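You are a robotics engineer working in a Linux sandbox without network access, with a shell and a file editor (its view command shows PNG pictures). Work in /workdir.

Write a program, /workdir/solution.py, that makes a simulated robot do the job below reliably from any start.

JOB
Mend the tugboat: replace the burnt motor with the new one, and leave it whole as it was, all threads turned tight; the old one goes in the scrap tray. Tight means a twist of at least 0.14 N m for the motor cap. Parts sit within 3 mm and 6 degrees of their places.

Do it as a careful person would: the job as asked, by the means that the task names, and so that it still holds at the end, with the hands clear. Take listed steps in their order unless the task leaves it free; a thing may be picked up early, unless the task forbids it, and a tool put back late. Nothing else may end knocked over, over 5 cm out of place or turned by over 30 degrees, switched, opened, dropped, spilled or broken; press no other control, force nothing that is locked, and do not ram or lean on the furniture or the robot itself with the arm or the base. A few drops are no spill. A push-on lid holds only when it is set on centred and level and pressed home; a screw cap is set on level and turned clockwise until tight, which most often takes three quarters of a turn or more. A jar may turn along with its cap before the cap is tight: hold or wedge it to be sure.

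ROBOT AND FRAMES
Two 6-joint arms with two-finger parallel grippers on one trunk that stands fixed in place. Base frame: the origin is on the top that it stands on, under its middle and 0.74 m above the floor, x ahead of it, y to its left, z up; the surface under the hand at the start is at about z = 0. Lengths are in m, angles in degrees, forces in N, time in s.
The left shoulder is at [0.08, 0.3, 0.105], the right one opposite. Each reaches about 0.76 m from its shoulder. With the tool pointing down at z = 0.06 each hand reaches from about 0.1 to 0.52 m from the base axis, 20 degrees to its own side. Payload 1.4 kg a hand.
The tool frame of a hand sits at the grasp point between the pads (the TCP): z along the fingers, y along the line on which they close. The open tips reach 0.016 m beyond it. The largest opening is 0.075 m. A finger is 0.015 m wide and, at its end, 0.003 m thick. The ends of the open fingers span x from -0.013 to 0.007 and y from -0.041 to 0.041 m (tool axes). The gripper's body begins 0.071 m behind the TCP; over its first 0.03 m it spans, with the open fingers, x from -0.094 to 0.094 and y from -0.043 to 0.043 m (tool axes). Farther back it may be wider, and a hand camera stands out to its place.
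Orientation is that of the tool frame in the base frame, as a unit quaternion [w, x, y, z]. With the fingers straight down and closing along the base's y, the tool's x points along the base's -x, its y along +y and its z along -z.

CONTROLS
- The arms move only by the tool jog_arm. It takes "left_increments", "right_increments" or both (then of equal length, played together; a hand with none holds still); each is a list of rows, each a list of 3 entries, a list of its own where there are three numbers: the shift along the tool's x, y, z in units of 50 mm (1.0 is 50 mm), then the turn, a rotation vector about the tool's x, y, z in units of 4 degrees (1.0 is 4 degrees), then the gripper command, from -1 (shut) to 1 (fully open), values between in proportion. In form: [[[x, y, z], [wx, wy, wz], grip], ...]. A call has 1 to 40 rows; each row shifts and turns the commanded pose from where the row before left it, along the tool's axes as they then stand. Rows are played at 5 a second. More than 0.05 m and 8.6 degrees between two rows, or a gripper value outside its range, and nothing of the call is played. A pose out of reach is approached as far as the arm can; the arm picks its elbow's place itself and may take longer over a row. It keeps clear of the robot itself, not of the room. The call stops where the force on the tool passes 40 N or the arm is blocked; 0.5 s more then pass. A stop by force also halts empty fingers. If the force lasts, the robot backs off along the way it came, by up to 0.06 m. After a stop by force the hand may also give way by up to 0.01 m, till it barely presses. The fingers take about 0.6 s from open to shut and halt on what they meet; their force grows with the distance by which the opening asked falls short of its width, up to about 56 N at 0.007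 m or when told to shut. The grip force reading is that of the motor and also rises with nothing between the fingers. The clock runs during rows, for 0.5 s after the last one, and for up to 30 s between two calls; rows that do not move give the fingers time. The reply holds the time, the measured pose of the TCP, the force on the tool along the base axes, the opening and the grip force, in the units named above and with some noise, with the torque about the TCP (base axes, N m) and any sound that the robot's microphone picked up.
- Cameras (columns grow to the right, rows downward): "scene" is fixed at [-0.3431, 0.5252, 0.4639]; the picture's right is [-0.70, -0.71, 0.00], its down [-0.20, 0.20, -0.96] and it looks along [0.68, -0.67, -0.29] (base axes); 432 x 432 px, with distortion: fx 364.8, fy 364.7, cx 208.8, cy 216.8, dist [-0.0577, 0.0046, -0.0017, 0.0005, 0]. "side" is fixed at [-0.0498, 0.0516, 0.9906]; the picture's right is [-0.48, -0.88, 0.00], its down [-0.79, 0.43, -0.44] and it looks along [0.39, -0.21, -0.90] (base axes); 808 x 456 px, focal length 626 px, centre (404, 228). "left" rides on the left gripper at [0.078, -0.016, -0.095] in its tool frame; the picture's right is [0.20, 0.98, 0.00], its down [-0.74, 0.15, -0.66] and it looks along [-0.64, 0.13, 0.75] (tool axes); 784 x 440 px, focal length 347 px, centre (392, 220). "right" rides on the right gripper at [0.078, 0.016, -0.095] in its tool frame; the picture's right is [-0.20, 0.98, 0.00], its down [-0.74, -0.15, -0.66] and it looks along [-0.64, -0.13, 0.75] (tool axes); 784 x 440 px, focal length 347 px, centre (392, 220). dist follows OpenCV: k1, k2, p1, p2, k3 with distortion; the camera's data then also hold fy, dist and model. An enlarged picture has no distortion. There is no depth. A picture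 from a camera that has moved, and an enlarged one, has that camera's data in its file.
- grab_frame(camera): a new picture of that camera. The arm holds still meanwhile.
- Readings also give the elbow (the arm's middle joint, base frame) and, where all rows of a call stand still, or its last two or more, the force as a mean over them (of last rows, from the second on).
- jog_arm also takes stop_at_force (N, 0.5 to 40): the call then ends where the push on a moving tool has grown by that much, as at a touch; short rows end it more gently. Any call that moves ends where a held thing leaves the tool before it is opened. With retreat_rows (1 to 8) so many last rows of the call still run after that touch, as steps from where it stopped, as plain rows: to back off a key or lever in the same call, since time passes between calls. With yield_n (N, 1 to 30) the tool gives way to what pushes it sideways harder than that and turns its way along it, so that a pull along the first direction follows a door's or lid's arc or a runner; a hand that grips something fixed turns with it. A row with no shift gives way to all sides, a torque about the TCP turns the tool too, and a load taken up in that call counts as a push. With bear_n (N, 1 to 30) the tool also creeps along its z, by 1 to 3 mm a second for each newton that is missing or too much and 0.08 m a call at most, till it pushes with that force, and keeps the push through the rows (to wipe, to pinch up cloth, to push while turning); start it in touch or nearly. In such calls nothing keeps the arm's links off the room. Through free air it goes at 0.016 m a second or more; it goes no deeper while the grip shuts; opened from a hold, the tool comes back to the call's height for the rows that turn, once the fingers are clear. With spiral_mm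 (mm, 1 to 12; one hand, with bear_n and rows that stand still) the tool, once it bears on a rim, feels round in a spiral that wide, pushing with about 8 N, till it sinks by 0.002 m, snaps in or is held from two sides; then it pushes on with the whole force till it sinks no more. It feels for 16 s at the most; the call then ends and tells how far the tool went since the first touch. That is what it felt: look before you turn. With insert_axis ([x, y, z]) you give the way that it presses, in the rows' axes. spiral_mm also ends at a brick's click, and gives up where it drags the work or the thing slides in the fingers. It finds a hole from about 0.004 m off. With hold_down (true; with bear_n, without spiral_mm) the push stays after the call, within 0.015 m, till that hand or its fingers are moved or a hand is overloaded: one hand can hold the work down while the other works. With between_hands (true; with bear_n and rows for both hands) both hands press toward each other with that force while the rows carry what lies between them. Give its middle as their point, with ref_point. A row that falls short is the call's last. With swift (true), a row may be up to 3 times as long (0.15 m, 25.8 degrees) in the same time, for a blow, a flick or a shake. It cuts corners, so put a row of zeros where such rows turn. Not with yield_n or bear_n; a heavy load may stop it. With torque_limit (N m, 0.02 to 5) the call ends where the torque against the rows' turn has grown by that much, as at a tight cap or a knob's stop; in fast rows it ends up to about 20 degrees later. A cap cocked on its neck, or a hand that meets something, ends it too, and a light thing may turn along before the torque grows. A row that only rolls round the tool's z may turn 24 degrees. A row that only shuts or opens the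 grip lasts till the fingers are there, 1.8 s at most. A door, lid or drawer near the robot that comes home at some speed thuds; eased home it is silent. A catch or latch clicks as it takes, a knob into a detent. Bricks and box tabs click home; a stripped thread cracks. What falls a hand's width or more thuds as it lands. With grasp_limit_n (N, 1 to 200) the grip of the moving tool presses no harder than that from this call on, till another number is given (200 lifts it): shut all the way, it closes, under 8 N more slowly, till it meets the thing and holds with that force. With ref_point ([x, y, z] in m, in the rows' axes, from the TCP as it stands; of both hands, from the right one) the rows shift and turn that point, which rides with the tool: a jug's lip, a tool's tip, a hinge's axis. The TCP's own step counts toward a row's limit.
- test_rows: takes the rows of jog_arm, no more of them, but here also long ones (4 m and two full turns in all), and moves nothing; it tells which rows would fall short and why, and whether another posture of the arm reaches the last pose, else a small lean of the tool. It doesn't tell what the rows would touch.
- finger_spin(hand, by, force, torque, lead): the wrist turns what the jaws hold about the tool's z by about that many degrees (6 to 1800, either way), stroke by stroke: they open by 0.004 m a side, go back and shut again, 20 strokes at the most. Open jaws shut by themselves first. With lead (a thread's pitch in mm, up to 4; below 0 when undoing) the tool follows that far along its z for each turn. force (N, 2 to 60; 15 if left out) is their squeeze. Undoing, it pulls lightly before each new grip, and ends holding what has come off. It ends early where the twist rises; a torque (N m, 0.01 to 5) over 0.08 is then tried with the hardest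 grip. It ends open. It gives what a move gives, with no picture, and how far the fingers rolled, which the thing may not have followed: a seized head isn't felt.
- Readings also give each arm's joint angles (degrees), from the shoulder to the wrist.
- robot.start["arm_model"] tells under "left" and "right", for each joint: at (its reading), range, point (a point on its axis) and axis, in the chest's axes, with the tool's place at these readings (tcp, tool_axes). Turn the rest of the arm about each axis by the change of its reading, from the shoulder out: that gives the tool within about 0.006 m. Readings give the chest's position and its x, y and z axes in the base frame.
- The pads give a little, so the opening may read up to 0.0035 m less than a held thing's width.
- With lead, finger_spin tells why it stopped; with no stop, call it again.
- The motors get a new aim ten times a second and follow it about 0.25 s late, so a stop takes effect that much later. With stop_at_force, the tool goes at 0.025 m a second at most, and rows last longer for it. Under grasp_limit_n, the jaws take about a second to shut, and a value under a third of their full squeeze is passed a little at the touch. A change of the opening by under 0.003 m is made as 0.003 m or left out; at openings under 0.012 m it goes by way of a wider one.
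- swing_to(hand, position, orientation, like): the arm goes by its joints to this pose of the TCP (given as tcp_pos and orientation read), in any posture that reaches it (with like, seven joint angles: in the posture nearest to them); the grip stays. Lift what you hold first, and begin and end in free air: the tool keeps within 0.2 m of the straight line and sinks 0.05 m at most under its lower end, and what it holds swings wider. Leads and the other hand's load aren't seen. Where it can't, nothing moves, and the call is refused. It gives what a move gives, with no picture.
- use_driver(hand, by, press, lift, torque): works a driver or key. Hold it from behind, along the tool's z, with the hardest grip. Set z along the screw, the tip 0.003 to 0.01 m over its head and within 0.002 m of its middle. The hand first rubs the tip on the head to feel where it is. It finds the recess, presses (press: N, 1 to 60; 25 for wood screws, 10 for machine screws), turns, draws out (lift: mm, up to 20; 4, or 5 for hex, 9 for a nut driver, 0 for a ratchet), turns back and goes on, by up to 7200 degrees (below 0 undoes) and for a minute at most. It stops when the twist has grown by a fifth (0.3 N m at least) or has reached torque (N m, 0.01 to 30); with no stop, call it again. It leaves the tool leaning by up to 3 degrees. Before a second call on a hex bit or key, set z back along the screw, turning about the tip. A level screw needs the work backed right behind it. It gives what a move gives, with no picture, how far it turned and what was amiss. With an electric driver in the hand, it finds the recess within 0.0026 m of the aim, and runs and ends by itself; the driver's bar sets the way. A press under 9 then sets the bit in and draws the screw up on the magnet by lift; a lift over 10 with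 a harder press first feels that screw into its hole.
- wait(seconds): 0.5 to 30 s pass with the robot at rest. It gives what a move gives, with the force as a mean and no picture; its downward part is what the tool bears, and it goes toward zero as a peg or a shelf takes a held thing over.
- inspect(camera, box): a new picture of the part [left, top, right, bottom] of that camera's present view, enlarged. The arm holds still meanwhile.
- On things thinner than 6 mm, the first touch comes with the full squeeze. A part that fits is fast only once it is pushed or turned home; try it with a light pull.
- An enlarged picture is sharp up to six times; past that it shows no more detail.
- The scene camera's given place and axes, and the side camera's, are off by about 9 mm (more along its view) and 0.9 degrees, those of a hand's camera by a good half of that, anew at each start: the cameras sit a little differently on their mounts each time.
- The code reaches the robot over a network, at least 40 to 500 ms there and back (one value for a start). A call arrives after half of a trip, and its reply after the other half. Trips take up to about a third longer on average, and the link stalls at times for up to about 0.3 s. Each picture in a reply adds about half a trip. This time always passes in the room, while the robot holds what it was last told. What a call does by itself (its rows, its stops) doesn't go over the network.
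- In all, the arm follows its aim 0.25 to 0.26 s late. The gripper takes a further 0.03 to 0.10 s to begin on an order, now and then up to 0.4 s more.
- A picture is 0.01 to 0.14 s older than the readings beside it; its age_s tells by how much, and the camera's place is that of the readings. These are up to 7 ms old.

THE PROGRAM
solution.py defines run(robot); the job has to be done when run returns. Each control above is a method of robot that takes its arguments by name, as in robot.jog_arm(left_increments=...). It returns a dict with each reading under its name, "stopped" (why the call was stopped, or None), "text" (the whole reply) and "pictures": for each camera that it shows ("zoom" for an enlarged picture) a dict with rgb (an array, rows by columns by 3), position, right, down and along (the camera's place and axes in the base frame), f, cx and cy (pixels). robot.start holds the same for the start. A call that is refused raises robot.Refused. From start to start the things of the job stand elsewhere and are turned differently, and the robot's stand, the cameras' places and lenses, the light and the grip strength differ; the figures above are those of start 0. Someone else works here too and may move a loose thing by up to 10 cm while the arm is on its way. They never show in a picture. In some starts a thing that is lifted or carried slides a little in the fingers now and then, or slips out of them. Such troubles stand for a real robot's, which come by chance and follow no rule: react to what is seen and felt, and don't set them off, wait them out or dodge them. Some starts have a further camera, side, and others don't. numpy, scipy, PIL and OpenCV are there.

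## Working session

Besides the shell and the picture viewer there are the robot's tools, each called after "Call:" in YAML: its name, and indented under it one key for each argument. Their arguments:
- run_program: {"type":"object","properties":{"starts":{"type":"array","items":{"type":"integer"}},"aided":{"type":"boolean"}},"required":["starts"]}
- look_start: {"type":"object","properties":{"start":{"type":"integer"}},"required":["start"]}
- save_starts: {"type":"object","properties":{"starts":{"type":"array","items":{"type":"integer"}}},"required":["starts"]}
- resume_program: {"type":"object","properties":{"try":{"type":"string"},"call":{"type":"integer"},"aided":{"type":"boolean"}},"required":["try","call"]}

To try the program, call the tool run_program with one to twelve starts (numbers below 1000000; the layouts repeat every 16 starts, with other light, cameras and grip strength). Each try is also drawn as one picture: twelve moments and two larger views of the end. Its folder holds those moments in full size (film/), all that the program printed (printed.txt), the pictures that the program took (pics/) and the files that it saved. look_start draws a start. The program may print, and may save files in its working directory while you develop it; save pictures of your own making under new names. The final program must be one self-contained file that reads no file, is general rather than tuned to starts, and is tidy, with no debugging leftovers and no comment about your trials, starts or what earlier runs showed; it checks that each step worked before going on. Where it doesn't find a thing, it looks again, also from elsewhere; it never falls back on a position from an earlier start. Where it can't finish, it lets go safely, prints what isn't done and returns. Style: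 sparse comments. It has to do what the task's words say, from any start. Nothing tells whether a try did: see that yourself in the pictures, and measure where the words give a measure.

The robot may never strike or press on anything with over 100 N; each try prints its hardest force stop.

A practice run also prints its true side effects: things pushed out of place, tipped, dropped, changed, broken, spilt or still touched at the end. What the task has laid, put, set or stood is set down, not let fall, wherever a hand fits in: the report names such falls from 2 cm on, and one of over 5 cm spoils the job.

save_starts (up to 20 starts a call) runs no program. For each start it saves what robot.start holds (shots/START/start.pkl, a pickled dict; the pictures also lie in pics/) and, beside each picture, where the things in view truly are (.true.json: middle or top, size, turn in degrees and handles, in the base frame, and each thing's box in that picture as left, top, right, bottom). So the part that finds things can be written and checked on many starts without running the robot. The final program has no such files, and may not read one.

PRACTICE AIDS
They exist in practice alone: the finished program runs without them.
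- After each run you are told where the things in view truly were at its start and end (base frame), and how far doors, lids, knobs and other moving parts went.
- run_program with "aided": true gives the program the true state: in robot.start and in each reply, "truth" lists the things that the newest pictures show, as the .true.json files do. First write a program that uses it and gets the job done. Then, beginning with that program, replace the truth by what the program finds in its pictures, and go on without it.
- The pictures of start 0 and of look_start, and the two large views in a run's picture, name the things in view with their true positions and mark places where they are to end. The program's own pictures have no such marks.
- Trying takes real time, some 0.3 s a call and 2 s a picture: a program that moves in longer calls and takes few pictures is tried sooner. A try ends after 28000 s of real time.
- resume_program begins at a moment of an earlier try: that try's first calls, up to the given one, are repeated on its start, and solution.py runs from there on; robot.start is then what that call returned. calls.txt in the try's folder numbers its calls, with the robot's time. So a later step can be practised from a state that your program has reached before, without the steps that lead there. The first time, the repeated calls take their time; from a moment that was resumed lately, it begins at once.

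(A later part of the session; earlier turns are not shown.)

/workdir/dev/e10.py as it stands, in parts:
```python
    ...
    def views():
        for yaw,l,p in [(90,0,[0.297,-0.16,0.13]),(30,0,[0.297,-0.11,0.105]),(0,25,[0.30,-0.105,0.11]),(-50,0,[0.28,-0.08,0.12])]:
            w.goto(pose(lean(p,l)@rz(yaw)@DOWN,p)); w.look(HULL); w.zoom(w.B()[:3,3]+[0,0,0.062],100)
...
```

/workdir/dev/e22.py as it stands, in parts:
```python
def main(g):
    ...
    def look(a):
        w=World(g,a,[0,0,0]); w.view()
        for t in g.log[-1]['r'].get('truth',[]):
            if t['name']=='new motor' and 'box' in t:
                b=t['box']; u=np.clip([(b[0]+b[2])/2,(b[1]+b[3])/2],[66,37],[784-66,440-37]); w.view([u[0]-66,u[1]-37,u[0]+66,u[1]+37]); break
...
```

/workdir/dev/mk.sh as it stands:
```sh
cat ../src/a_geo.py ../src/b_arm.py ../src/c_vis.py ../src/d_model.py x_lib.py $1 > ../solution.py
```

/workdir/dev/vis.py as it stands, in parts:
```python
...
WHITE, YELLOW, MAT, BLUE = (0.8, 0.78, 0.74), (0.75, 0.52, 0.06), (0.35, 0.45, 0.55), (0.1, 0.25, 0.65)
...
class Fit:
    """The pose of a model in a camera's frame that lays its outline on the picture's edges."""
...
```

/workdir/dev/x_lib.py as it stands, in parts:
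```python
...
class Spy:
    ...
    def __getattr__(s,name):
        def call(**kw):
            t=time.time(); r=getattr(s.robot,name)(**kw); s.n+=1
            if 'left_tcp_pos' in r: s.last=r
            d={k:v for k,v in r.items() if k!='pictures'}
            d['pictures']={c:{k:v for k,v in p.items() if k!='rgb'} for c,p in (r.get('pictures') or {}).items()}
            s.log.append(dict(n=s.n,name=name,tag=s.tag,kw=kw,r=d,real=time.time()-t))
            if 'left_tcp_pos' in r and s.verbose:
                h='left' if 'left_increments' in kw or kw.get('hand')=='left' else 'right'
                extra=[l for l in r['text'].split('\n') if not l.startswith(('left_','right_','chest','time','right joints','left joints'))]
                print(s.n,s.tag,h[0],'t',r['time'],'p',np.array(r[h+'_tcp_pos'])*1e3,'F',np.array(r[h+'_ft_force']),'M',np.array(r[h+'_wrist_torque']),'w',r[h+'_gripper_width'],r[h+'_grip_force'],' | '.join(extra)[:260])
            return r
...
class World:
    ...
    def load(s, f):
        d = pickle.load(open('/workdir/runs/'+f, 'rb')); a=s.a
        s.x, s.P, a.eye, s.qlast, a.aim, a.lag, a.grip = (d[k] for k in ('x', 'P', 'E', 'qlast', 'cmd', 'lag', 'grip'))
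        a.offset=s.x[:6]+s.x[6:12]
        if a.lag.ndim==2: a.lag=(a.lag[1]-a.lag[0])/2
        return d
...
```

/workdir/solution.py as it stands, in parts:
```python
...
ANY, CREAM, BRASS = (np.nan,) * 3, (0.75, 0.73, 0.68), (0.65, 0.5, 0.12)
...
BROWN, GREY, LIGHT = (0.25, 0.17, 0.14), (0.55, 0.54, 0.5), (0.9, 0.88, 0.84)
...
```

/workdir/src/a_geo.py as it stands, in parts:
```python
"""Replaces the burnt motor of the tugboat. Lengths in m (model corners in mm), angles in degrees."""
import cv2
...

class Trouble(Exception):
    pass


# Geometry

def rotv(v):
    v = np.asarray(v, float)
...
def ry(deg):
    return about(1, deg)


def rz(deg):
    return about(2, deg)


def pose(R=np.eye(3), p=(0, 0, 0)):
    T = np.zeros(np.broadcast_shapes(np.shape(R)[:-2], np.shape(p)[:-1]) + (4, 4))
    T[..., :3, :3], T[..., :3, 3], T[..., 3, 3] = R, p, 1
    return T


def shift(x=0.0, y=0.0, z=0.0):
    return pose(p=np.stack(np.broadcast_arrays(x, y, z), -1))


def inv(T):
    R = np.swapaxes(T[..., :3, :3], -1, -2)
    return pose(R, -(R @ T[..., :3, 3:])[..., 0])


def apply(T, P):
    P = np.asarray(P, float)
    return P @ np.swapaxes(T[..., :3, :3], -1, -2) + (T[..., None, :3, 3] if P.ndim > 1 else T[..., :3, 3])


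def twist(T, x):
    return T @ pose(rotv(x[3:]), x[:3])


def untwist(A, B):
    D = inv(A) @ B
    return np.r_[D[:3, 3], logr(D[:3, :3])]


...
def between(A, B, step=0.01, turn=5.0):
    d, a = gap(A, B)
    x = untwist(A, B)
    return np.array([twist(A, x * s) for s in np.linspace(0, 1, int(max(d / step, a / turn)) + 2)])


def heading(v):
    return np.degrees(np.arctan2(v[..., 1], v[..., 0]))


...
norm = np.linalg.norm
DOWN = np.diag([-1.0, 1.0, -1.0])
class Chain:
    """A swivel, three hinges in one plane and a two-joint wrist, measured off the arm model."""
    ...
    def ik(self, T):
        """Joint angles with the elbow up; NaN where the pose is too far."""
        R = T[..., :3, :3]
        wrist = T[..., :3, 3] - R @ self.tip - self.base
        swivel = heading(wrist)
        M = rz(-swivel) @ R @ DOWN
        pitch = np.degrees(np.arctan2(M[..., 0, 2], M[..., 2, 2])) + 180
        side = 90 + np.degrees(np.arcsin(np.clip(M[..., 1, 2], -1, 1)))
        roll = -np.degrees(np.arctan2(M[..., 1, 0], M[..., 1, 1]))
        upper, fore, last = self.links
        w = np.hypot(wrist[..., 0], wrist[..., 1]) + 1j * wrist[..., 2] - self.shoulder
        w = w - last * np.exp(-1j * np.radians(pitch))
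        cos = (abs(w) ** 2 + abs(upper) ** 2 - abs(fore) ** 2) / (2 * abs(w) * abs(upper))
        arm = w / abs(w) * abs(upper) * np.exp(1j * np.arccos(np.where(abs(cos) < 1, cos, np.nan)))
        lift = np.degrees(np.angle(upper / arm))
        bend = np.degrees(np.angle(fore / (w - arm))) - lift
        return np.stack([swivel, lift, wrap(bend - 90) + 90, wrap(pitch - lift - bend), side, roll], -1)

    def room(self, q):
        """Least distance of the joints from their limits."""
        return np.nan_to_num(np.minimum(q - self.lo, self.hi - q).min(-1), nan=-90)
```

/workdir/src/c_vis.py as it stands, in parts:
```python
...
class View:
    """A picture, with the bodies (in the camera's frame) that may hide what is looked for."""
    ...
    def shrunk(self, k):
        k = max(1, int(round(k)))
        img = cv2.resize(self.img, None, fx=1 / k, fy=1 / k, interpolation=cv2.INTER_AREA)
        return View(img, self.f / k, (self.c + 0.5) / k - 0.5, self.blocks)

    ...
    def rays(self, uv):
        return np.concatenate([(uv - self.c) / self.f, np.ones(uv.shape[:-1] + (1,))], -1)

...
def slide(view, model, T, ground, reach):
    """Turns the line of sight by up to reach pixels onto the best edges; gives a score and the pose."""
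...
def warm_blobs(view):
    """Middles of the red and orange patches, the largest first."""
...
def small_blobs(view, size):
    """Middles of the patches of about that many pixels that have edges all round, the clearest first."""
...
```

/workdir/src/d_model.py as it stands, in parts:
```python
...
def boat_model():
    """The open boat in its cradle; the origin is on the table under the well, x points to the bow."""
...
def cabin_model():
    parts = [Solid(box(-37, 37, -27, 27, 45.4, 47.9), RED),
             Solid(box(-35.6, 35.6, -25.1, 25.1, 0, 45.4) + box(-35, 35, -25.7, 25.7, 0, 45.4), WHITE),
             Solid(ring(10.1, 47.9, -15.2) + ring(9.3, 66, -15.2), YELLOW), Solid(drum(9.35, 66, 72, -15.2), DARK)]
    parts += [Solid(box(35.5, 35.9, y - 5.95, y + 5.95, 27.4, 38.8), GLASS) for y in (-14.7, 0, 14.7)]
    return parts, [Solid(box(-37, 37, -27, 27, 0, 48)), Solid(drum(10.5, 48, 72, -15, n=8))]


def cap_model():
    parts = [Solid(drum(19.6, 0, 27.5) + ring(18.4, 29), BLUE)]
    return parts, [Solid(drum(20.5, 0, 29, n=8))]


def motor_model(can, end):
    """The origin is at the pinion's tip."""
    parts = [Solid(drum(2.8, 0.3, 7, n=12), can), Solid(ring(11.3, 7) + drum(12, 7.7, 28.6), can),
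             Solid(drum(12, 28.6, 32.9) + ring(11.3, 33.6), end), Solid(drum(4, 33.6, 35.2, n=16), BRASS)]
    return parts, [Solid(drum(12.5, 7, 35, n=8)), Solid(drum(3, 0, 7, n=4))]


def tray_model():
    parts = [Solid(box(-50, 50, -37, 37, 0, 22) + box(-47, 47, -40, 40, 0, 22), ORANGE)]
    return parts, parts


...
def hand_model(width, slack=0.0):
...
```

```bash
cd /workdir; python3 - <<'EOF'
s=open('src/a_geo.py').read()
s=s.replace('''class Trouble(Exception):
    pass
''','''class Trouble(Exception):
    """The job cannot go on."""


class Mishap(Trouble):
    """A step went wrong and can be tried again."""
''')
s=s.replace('''def heading(v):''','''def jacobian(f, n):
    """How the pose f(x) twists with each of the n entries of x."""
    T = f(np.zeros(n))
    return np.array([untwist(T, f(1e-5 * e)) / 1e-5 for e in np.eye(n)]).T


def heading(v):''')
s=s.replace('''        arm = w / abs(w) * abs(upper) * np.exp(1j * np.arccos(np.where(abs(cos) < 1, cos, np.nan)))
        lift = np.degrees(np.angle(upper / arm))
        bend = np.degrees(np.angle(fore / (w - arm))) - lift
''','''        arm = w / abs(w) * abs(upper) * np.exp(1j * np.arccos(np.where(abs(cos) < 1, cos, np.nan)))
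        lift = np.degrees(np.angle(upper * arm.conj()))
        bend = np.degrees(np.angle(fore * (w - arm).conj())) - lift
''')
open('src/a_geo.py','w').write(s)
EOF
cat > src/b_arm.py <<'EOF'


# Arms

class Arm:
    """One arm. Its readings differ from the truth by joint offsets, which the looks estimate."""
    STILL = np.array([0.04, 0.05, 0.05, 0.08, 0.08, 0.2])

    def __init__(self, robot, side):
        self.robot, self.side = robot, side
        self.chain = Chain(robot.start['arm_model'][side], np.array(robot.start['chest position']))
        self.read(robot.start)
        self.aim, self.lag, self.way = self.q, np.array([0.3, 1.0, 1.0, 1.2, 0.9, 0.6]), np.zeros(6)
        self.bias, self.drift, self.looked_from = np.zeros(6), np.zeros(6), self.q
        self.grip, self.load, self.heard, self.sighted = 1.0, None, '', False
        picture = robot.start['pictures'][side]
        axes = Rot.from_matrix(np.transpose([picture[k] for k in ('right', 'down', 'along')]))
        self.eye, self.gain = inv(self.T) @ pose(axes.as_matrix(), picture['position']), np.float32(1 / 255)

    def read(self, reply):
        s = self.side
        R = Rot.from_quat(np.roll(reply[s + '_orientation'], -1)).as_matrix()
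        self.q = self.chain.ik(pose(R, reply[s + '_tcp_pos']))
        self.width = reply[s + '_gripper_width']
        self.force, self.torque = np.array(reply[s + '_ft_force']), np.array(reply[s + '_wrist_torque'])

    @property
    def T(self):
        return self.fk(self.q)

    @property
    def camera(self):
        return self.T @ self.eye

    def fk(self, q):
        return self.chain.fk(q + self.bias + self.drift)

    def ik(self, T):
        return self.chain.ik(T) - self.bias - self.drift

    def posture(self, q):
        """The right arm's joint angles, mirrored for the left one."""
        return np.array(q, float) if self.side == 'right' else np.multiply(q, [-1, 1, 1, 1, -1, -1]) + [0, 0, 0, 0, 180, 0]

    def send(self, aims, rest=2, **options):
        """Plays joint aims as rows; returns why the motion stopped, if it did."""
        rows, self.heard, stopped = [], '', None
        for q in aims:
            D = untwist(self.chain.fk(self.aim), self.chain.fk(q))
            n = int(max(norm(D[:3]) / 0.048, norm(D[3:]) / 0.145)) + 1
            rows += [[(rotv(-D[3:] * i / n) @ D[:3] / n / 0.05).tolist(), (np.degrees(D[3:]) / n / 4).tolist(), self.grip]
                     for i in range(n)]
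            self.aim = q
        rows += [[[0, 0, 0], [0, 0, 0], self.grip]] * rest
        while rows and not stopped:
            reply = self.robot.jog_arm(**{self.side + '_increments': rows[:40]}, **options)
            self.read(reply)
            self.heard += ' '.join(line for line in reply['text'].split('\n') if 'heard' in line)
            rows, stopped = rows[40:], reply['stopped']
        if stopped:
            self.aim = self.q
        if self.load and self.width < self.load.width - 0.006:
            thing, self.load = self.load, None
            thing.lose()
            raise Mishap(f'the {thing.name} slipped out of the fingers')
        return stopped

    def follow(self, path, free=True, **options):
        """Runs along joint angles, leading each joint by the lag that its friction causes.
        In free air, what is still missed corrects the idea of the commanded pose."""
        start = at = self.q
        lead, way, aims = np.clip(self.aim - at, -self.lag, self.lag), self.way, []
        for q in path:
            moving = abs(q - at) > self.STILL
            way = np.where(moving, np.sign(q - at), way)
            lead, at = np.where(moving, way * self.lag, lead), np.where(moving, q, at)
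            aims.append(np.clip(at + lead, self.chain.lo + 0.3, self.chain.hi - 0.3))
        stopped = self.send(aims, **options)
        if free and not stopped:
            miss = (self.aim - lead - self.q) * (at != start)
            small = np.clip(miss, -0.7, 0.7)
            self.lag = np.clip(self.lag + 0.2 * small * way * (way == -self.way), 0.1, 2.0)
            self.aim = self.q + np.clip(self.aim - self.q - miss + 0.4 * small, -self.lag - 0.3, self.lag + 0.3)
        self.way = way
        return stopped

    def line(self, T, step=0.012, **options):
        path = self.ik(between(self.T, T, step)[1:])
        if self.chain.room(path).min() < -4:
            raise Mishap('a pose is out of reach')
        return self.follow(path, **options)

    def fingers(self, width, force=200):
        self.grip = float(np.clip(width / 0.0375 - 1, -1, 1))
        self.send([], rest=3 if width else 7, grasp_limit_n=force)
EOF
cat > src/e_things.py <<'EOF'


# Things

SPINS = pose(rz(np.arange(0, 360, 15)))
UPRIGHT = np.eye(4)[None]


def lying(length, radius):
    return SPINS @ pose(ry(-90), [length / 2, 0, radius])


def leaning(leans, point, pad):
    """Tool poses that put a point of the pads on a point of a thing, leaning about the closing line."""
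    return pose(ry(leans) @ DOWN, point) @ shift(*np.negative(pad))


class Thing:
    """Something that rests on the table, sits in the boat or rides in a hand."""
    warm, ground, round = True, ANY, False

    def __init__(self, name, shape, grain, rests):
        self.name, (self.model, self.bulk), self.grain, self.rests = name, shape, grain, rests
        self.corners = np.concatenate([solid.v for solid in self.bulk])
        self.middle = (self.corners.min(0) + self.corners.max(0)) / 2
        self.radius = norm(self.corners - self.middle, axis=1).max()
        self.on = self.local = self.last = None

    @property
    def T(self):
        return self.local if self.on is None else self.on.T @ self.local

    @property
    def place(self):
        return apply(self.T, self.middle)

    def put(self, T, on=None):
        self.on, self.local = on, T if on is None else inv(on.T) @ T

    def lose(self):
        self.last, self.on, self.local = self.place, None, None


class Part(Thing):
    """A thing that the hand takes. Over its seat in the boat it clears the rim at the height rim,
    and everything else at the height rise."""

    def alike(self, poses):
        """All poses in which it looks as in these."""
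        return (poses[:, None] @ SPINS).reshape(-1, 4, 4) if self.round else poses


class Cabin(Part):
    width, opening, force, seat, rim, rise = 0.0525, 0.075, 35, shift(z=0.044), 0.004, 0.053

    def __init__(self):
        super().__init__('cabin', cabin_model(), 0.0006, SPINS)
        grasps = leaning(np.arange(-20, 31, 10), [0, 0, 0.0466], [-0.009, 0, -0.005])
        self.grasps = np.r_[grasps, pose(rz(180)) @ grasps]


class Cap(Part):
    width, opening, force, seat, rim, rise = 0.038, 0.06, 25, shift(z=0.056), 0.0087, 0.034
    warm, round = False, True
    PITCH, TURNS = 0.002, 3

    def __init__(self):
        super().__init__('cap', cap_model(), 0.0005, np.r_[UPRIGHT, lying(0.029, 0.0196)])
        self.grasps = leaning(np.array([-20, -10, 0, 10, 20, 30, 45]), [0, 0, 0.018], [0, 0, 0.005])


class Motor(Part):
    width, opening, force, seat, rim, rise = 0.0228, 0.04, 25, shift(z=0.0454), 0.0123, 0.033
    warm, round = False, True

    def __init__(self, name, can, end):
        super().__init__(name, motor_model(can, end), 0.0004, np.r_[UPRIGHT, lying(0.0352, 0.012)])
        leans = np.array([-45, -30, -15, 0, 15, 30, 45, 52, 60, 75, 90, 105, 120])
        leans = np.r_[leans, -leans[leans > 50]]
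        grasps = leaning(leans, [0, 0, 0], [0.0015, 0, 0.011])
        lowest = apply(grasps, [[0.007, 0, 0.016], [-0.005, 0, 0.016]])[..., 2].min(-1)
        self.grasps = shift(z=np.where(abs(leans) <= 60, 0.0218 - lowest, 0.021)) @ grasps
EOF
cat > src/f_sight.py <<'EOF'


# Seeing

class Sight:
    """Where the things are. One Kalman filter holds the doubt about each arm's lasting and passing
    joint offsets, about the boat's pose and about the loose thing that is being looked at."""
    DRIFT = 0.3

    def __init__(self, robot):
        self.robot = robot
        self.arms = [Arm(robot, 'right'), Arm(robot, 'left')]
        self.boat = Thing('boat', boat_model(), 0.001, SPINS)
        self.boat.ground = MAT
        self.tray = Thing('tray', tray_model(), 0.001, SPINS[:12])
        self.cabin, self.cap = Cabin(), Cap()
        self.old, self.new = Motor('burnt motor', (0.35, 0.2, 0.12), BROWN), Motor('new motor', ANY, CREAM)
        self.things = [self.boat, self.tray, self.cabin, self.cap, self.old, self.new]
        self.doubt = np.diag(([2.0 ** 2] * 6 + [self.DRIFT ** 2] * 6) * 2 + [0.0] * 12)
        self.leaflets, self.bare = [], None

    def bodies(self, *but):
        return [(s, t.T) for t in self.things if t not in but and t.local is not None for s in t.bulk] + self.leaflets

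    def picture(self, arm, thing=None, T=None):
        """A picture from the hand, enlarged round a small thing (at its pose or at T)."""
        half = 392
        if thing not in (None, self.boat):
            P = apply(inv(arm.camera) @ (thing.T if T is None else T), thing.middle)
            half = float(np.clip(347 * (1.9 * thing.radius + 0.02) / max(P[2], 0.05), 66, 392))
        if half > 250:
            reply = self.robot.grab_frame(camera=arm.side)
        else:
            size = np.array([half, half * 440 / 784])
            middle = np.clip(P[:2] / P[2] * 347 + [392, 220], size, [784, 440] - size)
            reply = self.robot.inspect(camera=arm.side, box=np.r_[middle - size, middle + size].tolist())
        picture = next(iter(reply['pictures'].values()))
        self.wander(arm)
        view = View(np.float32(picture['rgb']) * arm.gain, picture['f'], np.array([picture['cx'], picture['cy']]) - 0.5)
        return self.blocked(view, arm, thing)

    def blocked(self, view, arm, *but):
        view.blocks = [(s, inv(arm.eye)) for s in hand_model(arm.width, 1.0)]
        view.blocks += [(s, inv(arm.camera) @ T) for s, T in self.bodies(*but)]
        return view

    def wander(self, arm):
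        """The passing offsets fade as the posture changes."""
        kept = np.exp(-norm((arm.q - arm.looked_from) * [1, 1, 1, 1, 1, 0.3]) / 40)
        i = 12 * self.arms.index(arm) + np.arange(6, 12)
        self.doubt[i] *= kept
        self.doubt[:, i] *= kept
        self.doubt[i, i] += self.DRIFT ** 2 * (1 - kept ** 2) + 0.1 ** 2
        arm.drift, arm.looked_from = arm.drift * kept, arm.q

    def calibrate(self, arm, views):
        """Finds the camera's mount from the open fingers, and its exposure from the brightest things."""
        img = np.max([view.img for view in views], 0)
        gain = np.float32(0.85 / np.percentile(views[-1].img, 90, axis=(0, 1)))
        view = View(img * gain, views[-1].f, views[-1].c)
        spread = np.diag([0.005 ** 2] * 3 + [0.006 ** 2] * 3)
        fit = Fit(view, hand_model(arm.width), inv(arm.eye), spread, (0.7, 0.7, 0.7), inv(arm.eye), (20, 16, 12, 8, 5, 3, 2))
        note('eye', arm.side, fit.share, fit.count, untwist(inv(arm.eye), fit.T) * 1e3)
        if fit.share < 0.5:
            return False
        arm.eye, arm.gain = inv(fit.T), arm.gain * gain
        return True

    @staticmethod
    def refine(view, thing, guess, spread):
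        """Fits a thing's model, from coarse to fine, searching as far as the spread calls for."""
        scale = view.f / max(apply(guess, thing.middle)[2], 0.05)
        coarse, start = view.shrunk(scale * thing.grain), guess
        J = jacobian(lambda x: twist(guess, x) @ shift(*thing.middle), 6)[:3]
        reach = min(2.2 * np.sqrt(np.linalg.eigvalsh(J @ spread @ J.T)[-1]), 0.04) * scale * coarse.f / view.f
        if reach > 5:
            start = slide(coarse, thing.model, guess, thing.ground, min(reach, 44))[1]
        fit = Fit(coarse, thing.model, guess, spread, thing.ground, start, (6, 4, 3))
        return Fit(view.shrunk(scale * thing.grain / 2), thing.model, guess, spread, thing.ground, fit.T, (4, 3, 2))

    def sight(self, arm, view, thing, T, loose=0.0):
        """Fits a thing that rests within about loose of T. The fit's accept() makes it known."""
        first, slot = 12 * self.arms.index(arm), 24 if thing is self.boat else 30
        doubt, mine = self.doubt.copy(), slice(slot, slot + 6)
        if loose:
            level = 1e-4 if thing is self.boat else 0.001
            doubt[mine] = doubt[:, mine] = 0
            doubt[mine, mine] = np.diag(np.square([loose, loose, level, 8 * level, 8 * level, min(25 * loose, 0.2)]))
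        q = arm.q + arm.bias + arm.drift
        pick = np.zeros((12, 36))
        pick[:6, first:first + 12], pick[6:, mine] = np.tile(np.eye(6), 2), np.eye(6)

        def moved(x):
            return pose(rotv(x[9:]) @ T[:3, :3], T[:3, 3] + x[6:9])

        def seen(x):
            return inv(arm.chain.fk(q + x[:6]) @ arm.eye) @ moved(x)

        def accept():
            gain, x = doubt @ J.T @ np.linalg.inv(spread), np.zeros(36)
            for _ in range(3):
                x += gain @ untwist(seen(pick @ x), fit.T)
            note('see', thing.name, round(fit.share, 2), fit.count, (untwist(seen(np.zeros(12)), fit.T) * 1e3).round(1))
            self.doubt = doubt - gain @ (spread - fit.spread) @ gain.T
            self.doubt = (self.doubt + self.doubt.T) / 2
            for other, (bias, drift) in zip(self.arms, x[:24].reshape(2, 2, 6)):
                other.bias, other.drift = other.bias + bias, other.drift + drift
            if thing is not self.boat:
                self.boat.local = pose(rotv(x[27:30]) @ self.boat.T[:3, :3], self.boat.T[:3, 3] + x[24:27])
            thing.put(moved(pick @ x))

        J = jacobian(seen, 12) @ pick
        spread = J @ doubt @ J.T
        fit = self.refine(view, thing, seen(np.zeros(12)), spread)
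        fit.accept = accept
        return fit

    def see(self, arm, thing, loose=0.0, view=None):
        """Looks at a resting thing where it is thought to be; tells whether it is there."""
        view = self.blocked(view, arm, thing) if view else self.picture(arm, thing)
        fit = self.sight(arm, view, thing, thing.T, loose)
        if fit.share < 0.55 or fit.count < 50:
            note('unseen', thing.name, round(fit.share, 2), fit.count)
            return False
        fit.accept()
        arm.sighted |= thing is self.boat
        return True

    def measure(self, arm, part, view=None):
        """Measures how a part sits in the hand or in the boat; tells whether that worked."""
        view = self.blocked(view, arm, part) if view else self.picture(arm, part)
        held = part.on is arm
        pivot = arm.T if held else part.T
        sigma = [0.003, 0.0006, 0.003, 0.015, 0.1, 0.015] if held else [0.0007, 0.0007, 0.004, 0.02, 0.02, 0.01]
        J = jacobian(lambda x: twist(pivot, x) @ inv(pivot) @ part.T, 6) * sigma
        fit = self.refine(view, part, inv(arm.camera) @ part.T, J @ J.T)
        note('measure', part.name, round(fit.share, 2), fit.count, (untwist(pivot, arm.camera @ fit.T @ inv(part.T) @ pivot) * 1e3).round(1))
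        if fit.share < 0.55 or fit.count < 30:
            return False
        part.put(arm.camera @ fit.T, part.on)
        return True

    def guesses(self, arm, view, thing, mark):
        """Poses of a thing on the table that match patches of a picture, the likeliest first."""
        camera, found = arm.camera, []
        size = 0.024 * view.f / camera[2, 3]
        for uv in warm_blobs(view) if thing.warm else small_blobs(view, size):
            ray = camera[:3, :3] @ view.rays(uv)
            marks = apply(thing.rests, mark)
            places = camera[:3, 3] + ray * (marks[:, 2:] - camera[2, 3]) / min(ray[2], -0.2)
            if self.likely(places[0]) and len(found) < 12:
                poses = pose(p=places - marks) @ thing.rests
                tries = [slide(view, thing.model, inv(camera) @ T, thing.ground, 0.7 * size) for T in poses]
                found.append(max((score, i, uv, T) for i, (score, T) in enumerate(tries)))
        found.sort(key=lambda f: -f[0])
        note('guesses', thing.name, [(round(f[0], 2), f[1], f[2].round()) for f in found[:5]])
        return [uv for _, _, uv, _ in found]

    def likely(self, place):
        near = self.boat.local is None or norm(place[:2] - self.boat.T[:2, 3]) < 0.42
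        return near and 0.06 < norm(place[:2]) < 0.65
EOF
grep -n "def apply" -A4 src/a_geo.py
```

```text
70:def apply(T, P):
71-    P = np.asarray(P, float)
72-    return P @ np.swapaxes(T[..., :3, :3], -1, -2) + (T[..., None, :3, 3] if P.ndim > 1 else T[..., :3, 3])
73-
74-
```

```bash
cd /workdir; ls; ls src dev; wc -l src/* dev/*; cat src/a_geo.py src/b_arm.py
```

```text
dev
mont.py
pics
runs
shots
solution.py
src
src_old
start0
dev:
arm.py
armmodel.py
ba.py
dbg.py
e1.py
e10.py
e11.py
e12.py
e13.py
e14.py
e15.py
e16.py
e17.py
e18.py
e19.py
e2.py
e20.py
e21.py
e22.py
e3.py
e4.py
e5.py
e6.py
e7.py
e8.py
e9.py
exp2.py
explib.py
fpar.json
kin.py
mk.sh
model.py
out.txt
par.json
par2.json
sh.py
t1.py
t10.py
t11.py
t12.py
t13.py
t14.py
t2.py
t3.py
t4.py
t5.py
t6.py
t7.py
t8.py
t9.py
vis.py
x_lib.py

src:
a_geo.py
b_arm.py
c_vis.py
d_model.py
e_things.py
f_sight.py
   166 src/a_geo.py
    95 src/b_arm.py
   190 src/c_vis.py
   107 src/d_model.py
    82 src/e_things.py
   161 src/f_sight.py
    74 dev/arm.py
     1 dev/armmodel.py
    45 dev/ba.py
    37 dev/dbg.py
    19 dev/e1.py
    21 dev/e10.py
    10 dev/e11.py
     9 dev/e12.py
    13 dev/e13.py
    11 dev/e14.py
    14 dev/e15.py
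     8 dev/e16.py
    23 dev/e17.py
    15 dev/e18.py
    10 dev/e19.py
    15 dev/e2.py
    26 dev/e20.py
     7 dev/e21.py
    16 dev/e22.py
    20 dev/e3.py
    13 dev/e4.py
    16 dev/e5.py
    16 dev/e6.py
    14 dev/e7.py
    24 dev/e8.py
    28 dev/e9.py
    61 dev/exp2.py
    48 dev/explib.py
     0 dev/fpar.json
    64 dev/kin.py
     1 dev/mk.sh
    47 dev/model.py
     0 dev/out.txt
     0 dev/par.json
     0 dev/par2.json
     8 dev/sh.py
    19 dev/t1.py
    26 dev/t10.py
    35 dev/t11.py
    33 dev/t12.py
    24 dev/t13.py
    12 dev/t14.py
    13 dev/t2.py
    15 dev/t3.py
    19 dev/t4.py
    19 dev/t5.py
    15 dev/t6.py
    18 dev/t7.py
    29 dev/t8.py
    44 dev/t9.py
   194 dev/vis.py
    97 dev/x_lib.py
  2147 total
"""Replaces the burnt motor of the tugboat. Lengths in m (model corners in mm), angles in degrees."""
import cv2
import numpy as np
from scipy.spatial import ConvexHull
from scipy.spatial.transform import Rotation as Rot


class Trouble(Exception):
    """The job cannot go on."""


class Mishap(Trouble):
    """A step went wrong and can be tried again."""


# Geometry

def rotv(v):
    v = np.asarray(v, float)
    a = np.sqrt(v @ v)
    if a < 1e-12:
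        return np.eye(3)
    x, y, z = v / a
    K = np.array([[0, -z, y], [z, 0, -x], [-y, x, 0]])
    return np.eye(3) + np.sin(a) * K + (1 - np.cos(a)) * K @ K


def logr(R):
    return Rot.from_matrix(R).as_rotvec()


def about(axis, deg):
    a = np.radians(deg)
    i, j = (axis + 1) % 3, (axis + 2) % 3
    R = np.zeros(np.shape(a) + (3, 3))
    R[..., axis, axis] = 1
    R[..., i, i] = R[..., j, j] = np.cos(a)
    R[..., j, i] = np.sin(a)
    R[..., i, j] = -np.sin(a)
    return R


def rx(deg):
    return about(0, deg)


def ry(deg):
    return about(1, deg)


def rz(deg):
    return about(2, deg)


def pose(R=np.eye(3), p=(0, 0, 0)):
    T = np.zeros(np.broadcast_shapes(np.shape(R)[:-2], np.shape(p)[:-1]) + (4, 4))
    T[..., :3, :3], T[..., :3, 3], T[..., 3, 3] = R, p, 1
    return T


def shift(x=0.0, y=0.0, z=0.0):
    return pose(p=np.stack(np.broadcast_arrays(x, y, z), -1))


def inv(T):
    R = np.swapaxes(T[..., :3, :3], -1, -2)
    return pose(R, -(R @ T[..., :3, 3:])[..., 0])


def apply(T, P):
    P = np.asarray(P, float)
    return P @ np.swapaxes(T[..., :3, :3], -1, -2) + (T[..., None, :3, 3] if P.ndim > 1 else T[..., :3, 3])


def twist(T, x):
    return T @ pose(rotv(x[3:]), x[:3])


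def untwist(A, B):
    D = inv(A) @ B
    return np.r_[D[:3, 3], logr(D[:3, :3])]


def gap(A, B):
    """Distance and angle between two poses."""
    x = untwist(A, B)
    return norm(x[:3]), np.degrees(norm(x[3:]))


def between(A, B, step=0.01, turn=5.0):
    d, a = gap(A, B)
    x = untwist(A, B)
    return np.array([twist(A, x * s) for s in np.linspace(0, 1, int(max(d / step, a / turn)) + 2)])


def jacobian(f, n):
    """How the pose f(x) twists with each of the n entries of x."""
    T = f(np.zeros(n))
    return np.array([untwist(T, f(1e-5 * e)) / 1e-5 for e in np.eye(n)]).T


def heading(v):
    return np.degrees(np.arctan2(v[..., 1], v[..., 0]))


def wrap(deg):
    return (deg + 180) % 360 - 180


norm = np.linalg.norm
DOWN = np.diag([-1.0, 1.0, -1.0])


class Chain:
    """A swivel, three hinges in one plane and a two-joint wrist, measured off the arm model."""

    def __init__(self, model, chest):
        keep = norm(model['axis'], axis=1) > 0.5
        points, axes = np.array(model['point'])[keep] + chest, np.array(model['axis'])[keep]
        sign = np.where([1, 0, 0, 0, 1, 1], np.sign(axes[0, 2]), 1)
        mid = np.array([0, 0, 0, 0, 90, 0])
        at = (np.array(model['at'])[keep] - mid) * sign + mid
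        self.lo, self.hi = np.sort((np.array(model['range'])[keep].T - mid) * sign + mid, 0)
        self.base = points[0] * [1, 1, 0]
        wrist = points[4] + axes[4] * ((points[5] - points[4]) @ axes[4])
        flat = (np.array([*points[1:4], wrist]) - self.base) @ rz(at[0]) @ [1, 0, 1j]
        self.shoulder = flat[0]
        self.links = np.diff(flat) * np.exp(1j * np.radians(np.cumsum(at[1:4])))
        self.tip = (model['tcp'] + chest - wrist) @ self.axes(at)

    @staticmethod
    def axes(q):
        return rz(q[..., 0]) @ ry(q[..., 1:4].sum(-1) - 180) @ rx(90 - q[..., 4]) @ rz(-q[..., 5]) @ DOWN

    def bones(self, q):
        """Shoulder, elbow, wrist hinge and wrist."""
        steps = self.links * np.exp(-1j * np.radians(np.cumsum(q[..., 1:4], -1)))
        flat = self.shoulder + np.cumsum(np.concatenate([0 * steps[..., :1], steps], -1), -1)
        a = np.radians(q[..., :1])
        return self.base + np.stack([flat.real * np.cos(a), flat.real * np.sin(a), flat.imag], -1)

    def fk(self, q):
        R = self.axes(q)
        return pose(R, self.bones(q)[..., 3, :] + R @ self.tip)

    def ik(self, T):
        """Joint angles with the elbow up; NaN where the pose is too far."""
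        R = T[..., :3, :3]
        wrist = T[..., :3, 3] - R @ self.tip - self.base
        swivel = heading(wrist)
        M = rz(-swivel) @ R @ DOWN
        pitch = np.degrees(np.arctan2(M[..., 0, 2], M[..., 2, 2])) + 180
        side = 90 + np.degrees(np.arcsin(np.clip(M[..., 1, 2], -1, 1)))
        roll = -np.degrees(np.arctan2(M[..., 1, 0], M[..., 1, 1]))
        upper, fore, last = self.links
        w = np.hypot(wrist[..., 0], wrist[..., 1]) + 1j * wrist[..., 2] - self.shoulder
        w = w - last * np.exp(-1j * np.radians(pitch))
        cos = (abs(w) ** 2 + abs(upper) ** 2 - abs(fore) ** 2) / (2 * abs(w) * abs(upper))
        arm = w / abs(w) * abs(upper) * np.exp(1j * np.arccos(np.where(abs(cos) < 1, cos, np.nan)))
        lift = np.degrees(np.angle(upper * arm.conj()))
        bend = np.degrees(np.angle(fore * (w - arm).conj())) - lift
        return np.stack([swivel, lift, wrap(bend - 90) + 90, wrap(pitch - lift - bend), side, roll], -1)

    def room(self, q):
        """Least distance of the joints from their limits."""
        return np.nan_to_num(np.minimum(q - self.lo, self.hi - q).min(-1), nan=-90)


# Arms

class Arm:
    """One arm. Its readings differ from the truth by joint offsets, which the looks estimate."""
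    STILL = np.array([0.04, 0.05, 0.05, 0.08, 0.08, 0.2])

    def __init__(self, robot, side):
        self.robot, self.side = robot, side
        self.chain = Chain(robot.start['arm_model'][side], np.array(robot.start['chest position']))
        self.read(robot.start)
        self.aim, self.lag, self.way = self.q, np.array([0.3, 1.0, 1.0, 1.2, 0.9, 0.6]), np.zeros(6)
        self.bias, self.drift, self.looked_from = np.zeros(6), np.zeros(6), self.q
        self.grip, self.load, self.heard, self.sighted = 1.0, None, '', False
        picture = robot.start['pictures'][side]
        axes = Rot.from_matrix(np.transpose([picture[k] for k in ('right', 'down', 'along')]))
        self.eye, self.gain = inv(self.T) @ pose(axes.as_matrix(), picture['position']), np.float32(1 / 255)

    def read(self, reply):
        s = self.side
        R = Rot.from_quat(np.roll(reply[s + '_orientation'], -1)).as_matrix()
        self.q = self.chain.ik(pose(R, reply[s + '_tcp_pos']))
        self.width = reply[s + '_gripper_width']
        self.force, self.torque = np.array(reply[s + '_ft_force']), np.array(reply[s + '_wrist_torque'])

    @property
    def T(self):
        return self.fk(self.q)

    @property
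    def camera(self):
        return self.T @ self.eye

    def fk(self, q):
        return self.chain.fk(q + self.bias + self.drift)

    def ik(self, T):
        return self.chain.ik(T) - self.bias - self.drift

    def posture(self, q):
        """The right arm's joint angles, mirrored for the left one."""
        return np.array(q, float) if self.side == 'right' else np.multiply(q, [-1, 1, 1, 1, -1, -1]) + [0, 0, 0, 0, 180, 0]

    def send(self, aims, rest=2, **options):
        """Plays joint aims as rows; returns why the motion stopped, if it did."""
        rows, self.heard, stopped = [], '', None
        for q in aims:
            D = untwist(self.chain.fk(self.aim), self.chain.fk(q))
            n = int(max(norm(D[:3]) / 0.048, norm(D[3:]) / 0.145)) + 1
            rows += [[(rotv(-D[3:] * i / n) @ D[:3] / n / 0.05).tolist(), (np.degrees(D[3:]) / n / 4).tolist(), self.grip]
                     for i in range(n)]
            self.aim = q
        rows += [[[0, 0, 0], [0, 0, 0], self.grip]] * rest
        while rows and not stopped:
            reply = self.robot.jog_arm(**{self.side + '_increments': rows[:40]}, **options)
            self.read(reply)
            self.heard += ' '.join(line for line in reply['text'].split('\n') if 'heard' in line)
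            rows, stopped = rows[40:], reply['stopped']
        if stopped:
            self.aim = self.q
        if self.load and self.width < self.load.width - 0.006:
            thing, self.load = self.load, None
            thing.lose()
            raise Mishap(f'the {thing.name} slipped out of the fingers')
        return stopped

    def follow(self, path, free=True, **options):
        """Runs along joint angles, leading each joint by the lag that its friction causes.
        In free air, what is still missed corrects the idea of the commanded pose."""
        start = at = self.q
        lead, way, aims = np.clip(self.aim - at, -self.lag, self.lag), self.way, []
        for q in path:
            moving = abs(q - at) > self.STILL
            way = np.where(moving, np.sign(q - at), way)
            lead, at = np.where(moving, way * self.lag, lead), np.where(moving, q, at)
            aims.append(np.clip(at + lead, self.chain.lo + 0.3, self.chain.hi - 0.3))
        stopped = self.send(aims, **options)
        if free and not stopped:
            miss = (self.aim - lead - self.q) * (at != start)
            small = np.clip(miss, -0.7, 0.7)
            self.lag = np.clip(self.lag + 0.2 * small * way * (way == -self.way), 0.1, 2.0)
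            self.aim = self.q + np.clip(self.aim - self.q - miss + 0.4 * small, -self.lag - 0.3, self.lag + 0.3)
        self.way = way
        return stopped

    def line(self, T, step=0.012, **options):
        path = self.ik(between(self.T, T, step)[1:])
        if self.chain.room(path).min() < -4:
            raise Mishap('a pose is out of reach')
        return self.follow(path, **options)

    def fingers(self, width, force=200):
        self.grip = float(np.clip(width / 0.0375 - 1, -1, 1))
        self.send([], rest=3 if width else 7, grasp_limit_n=force)
```

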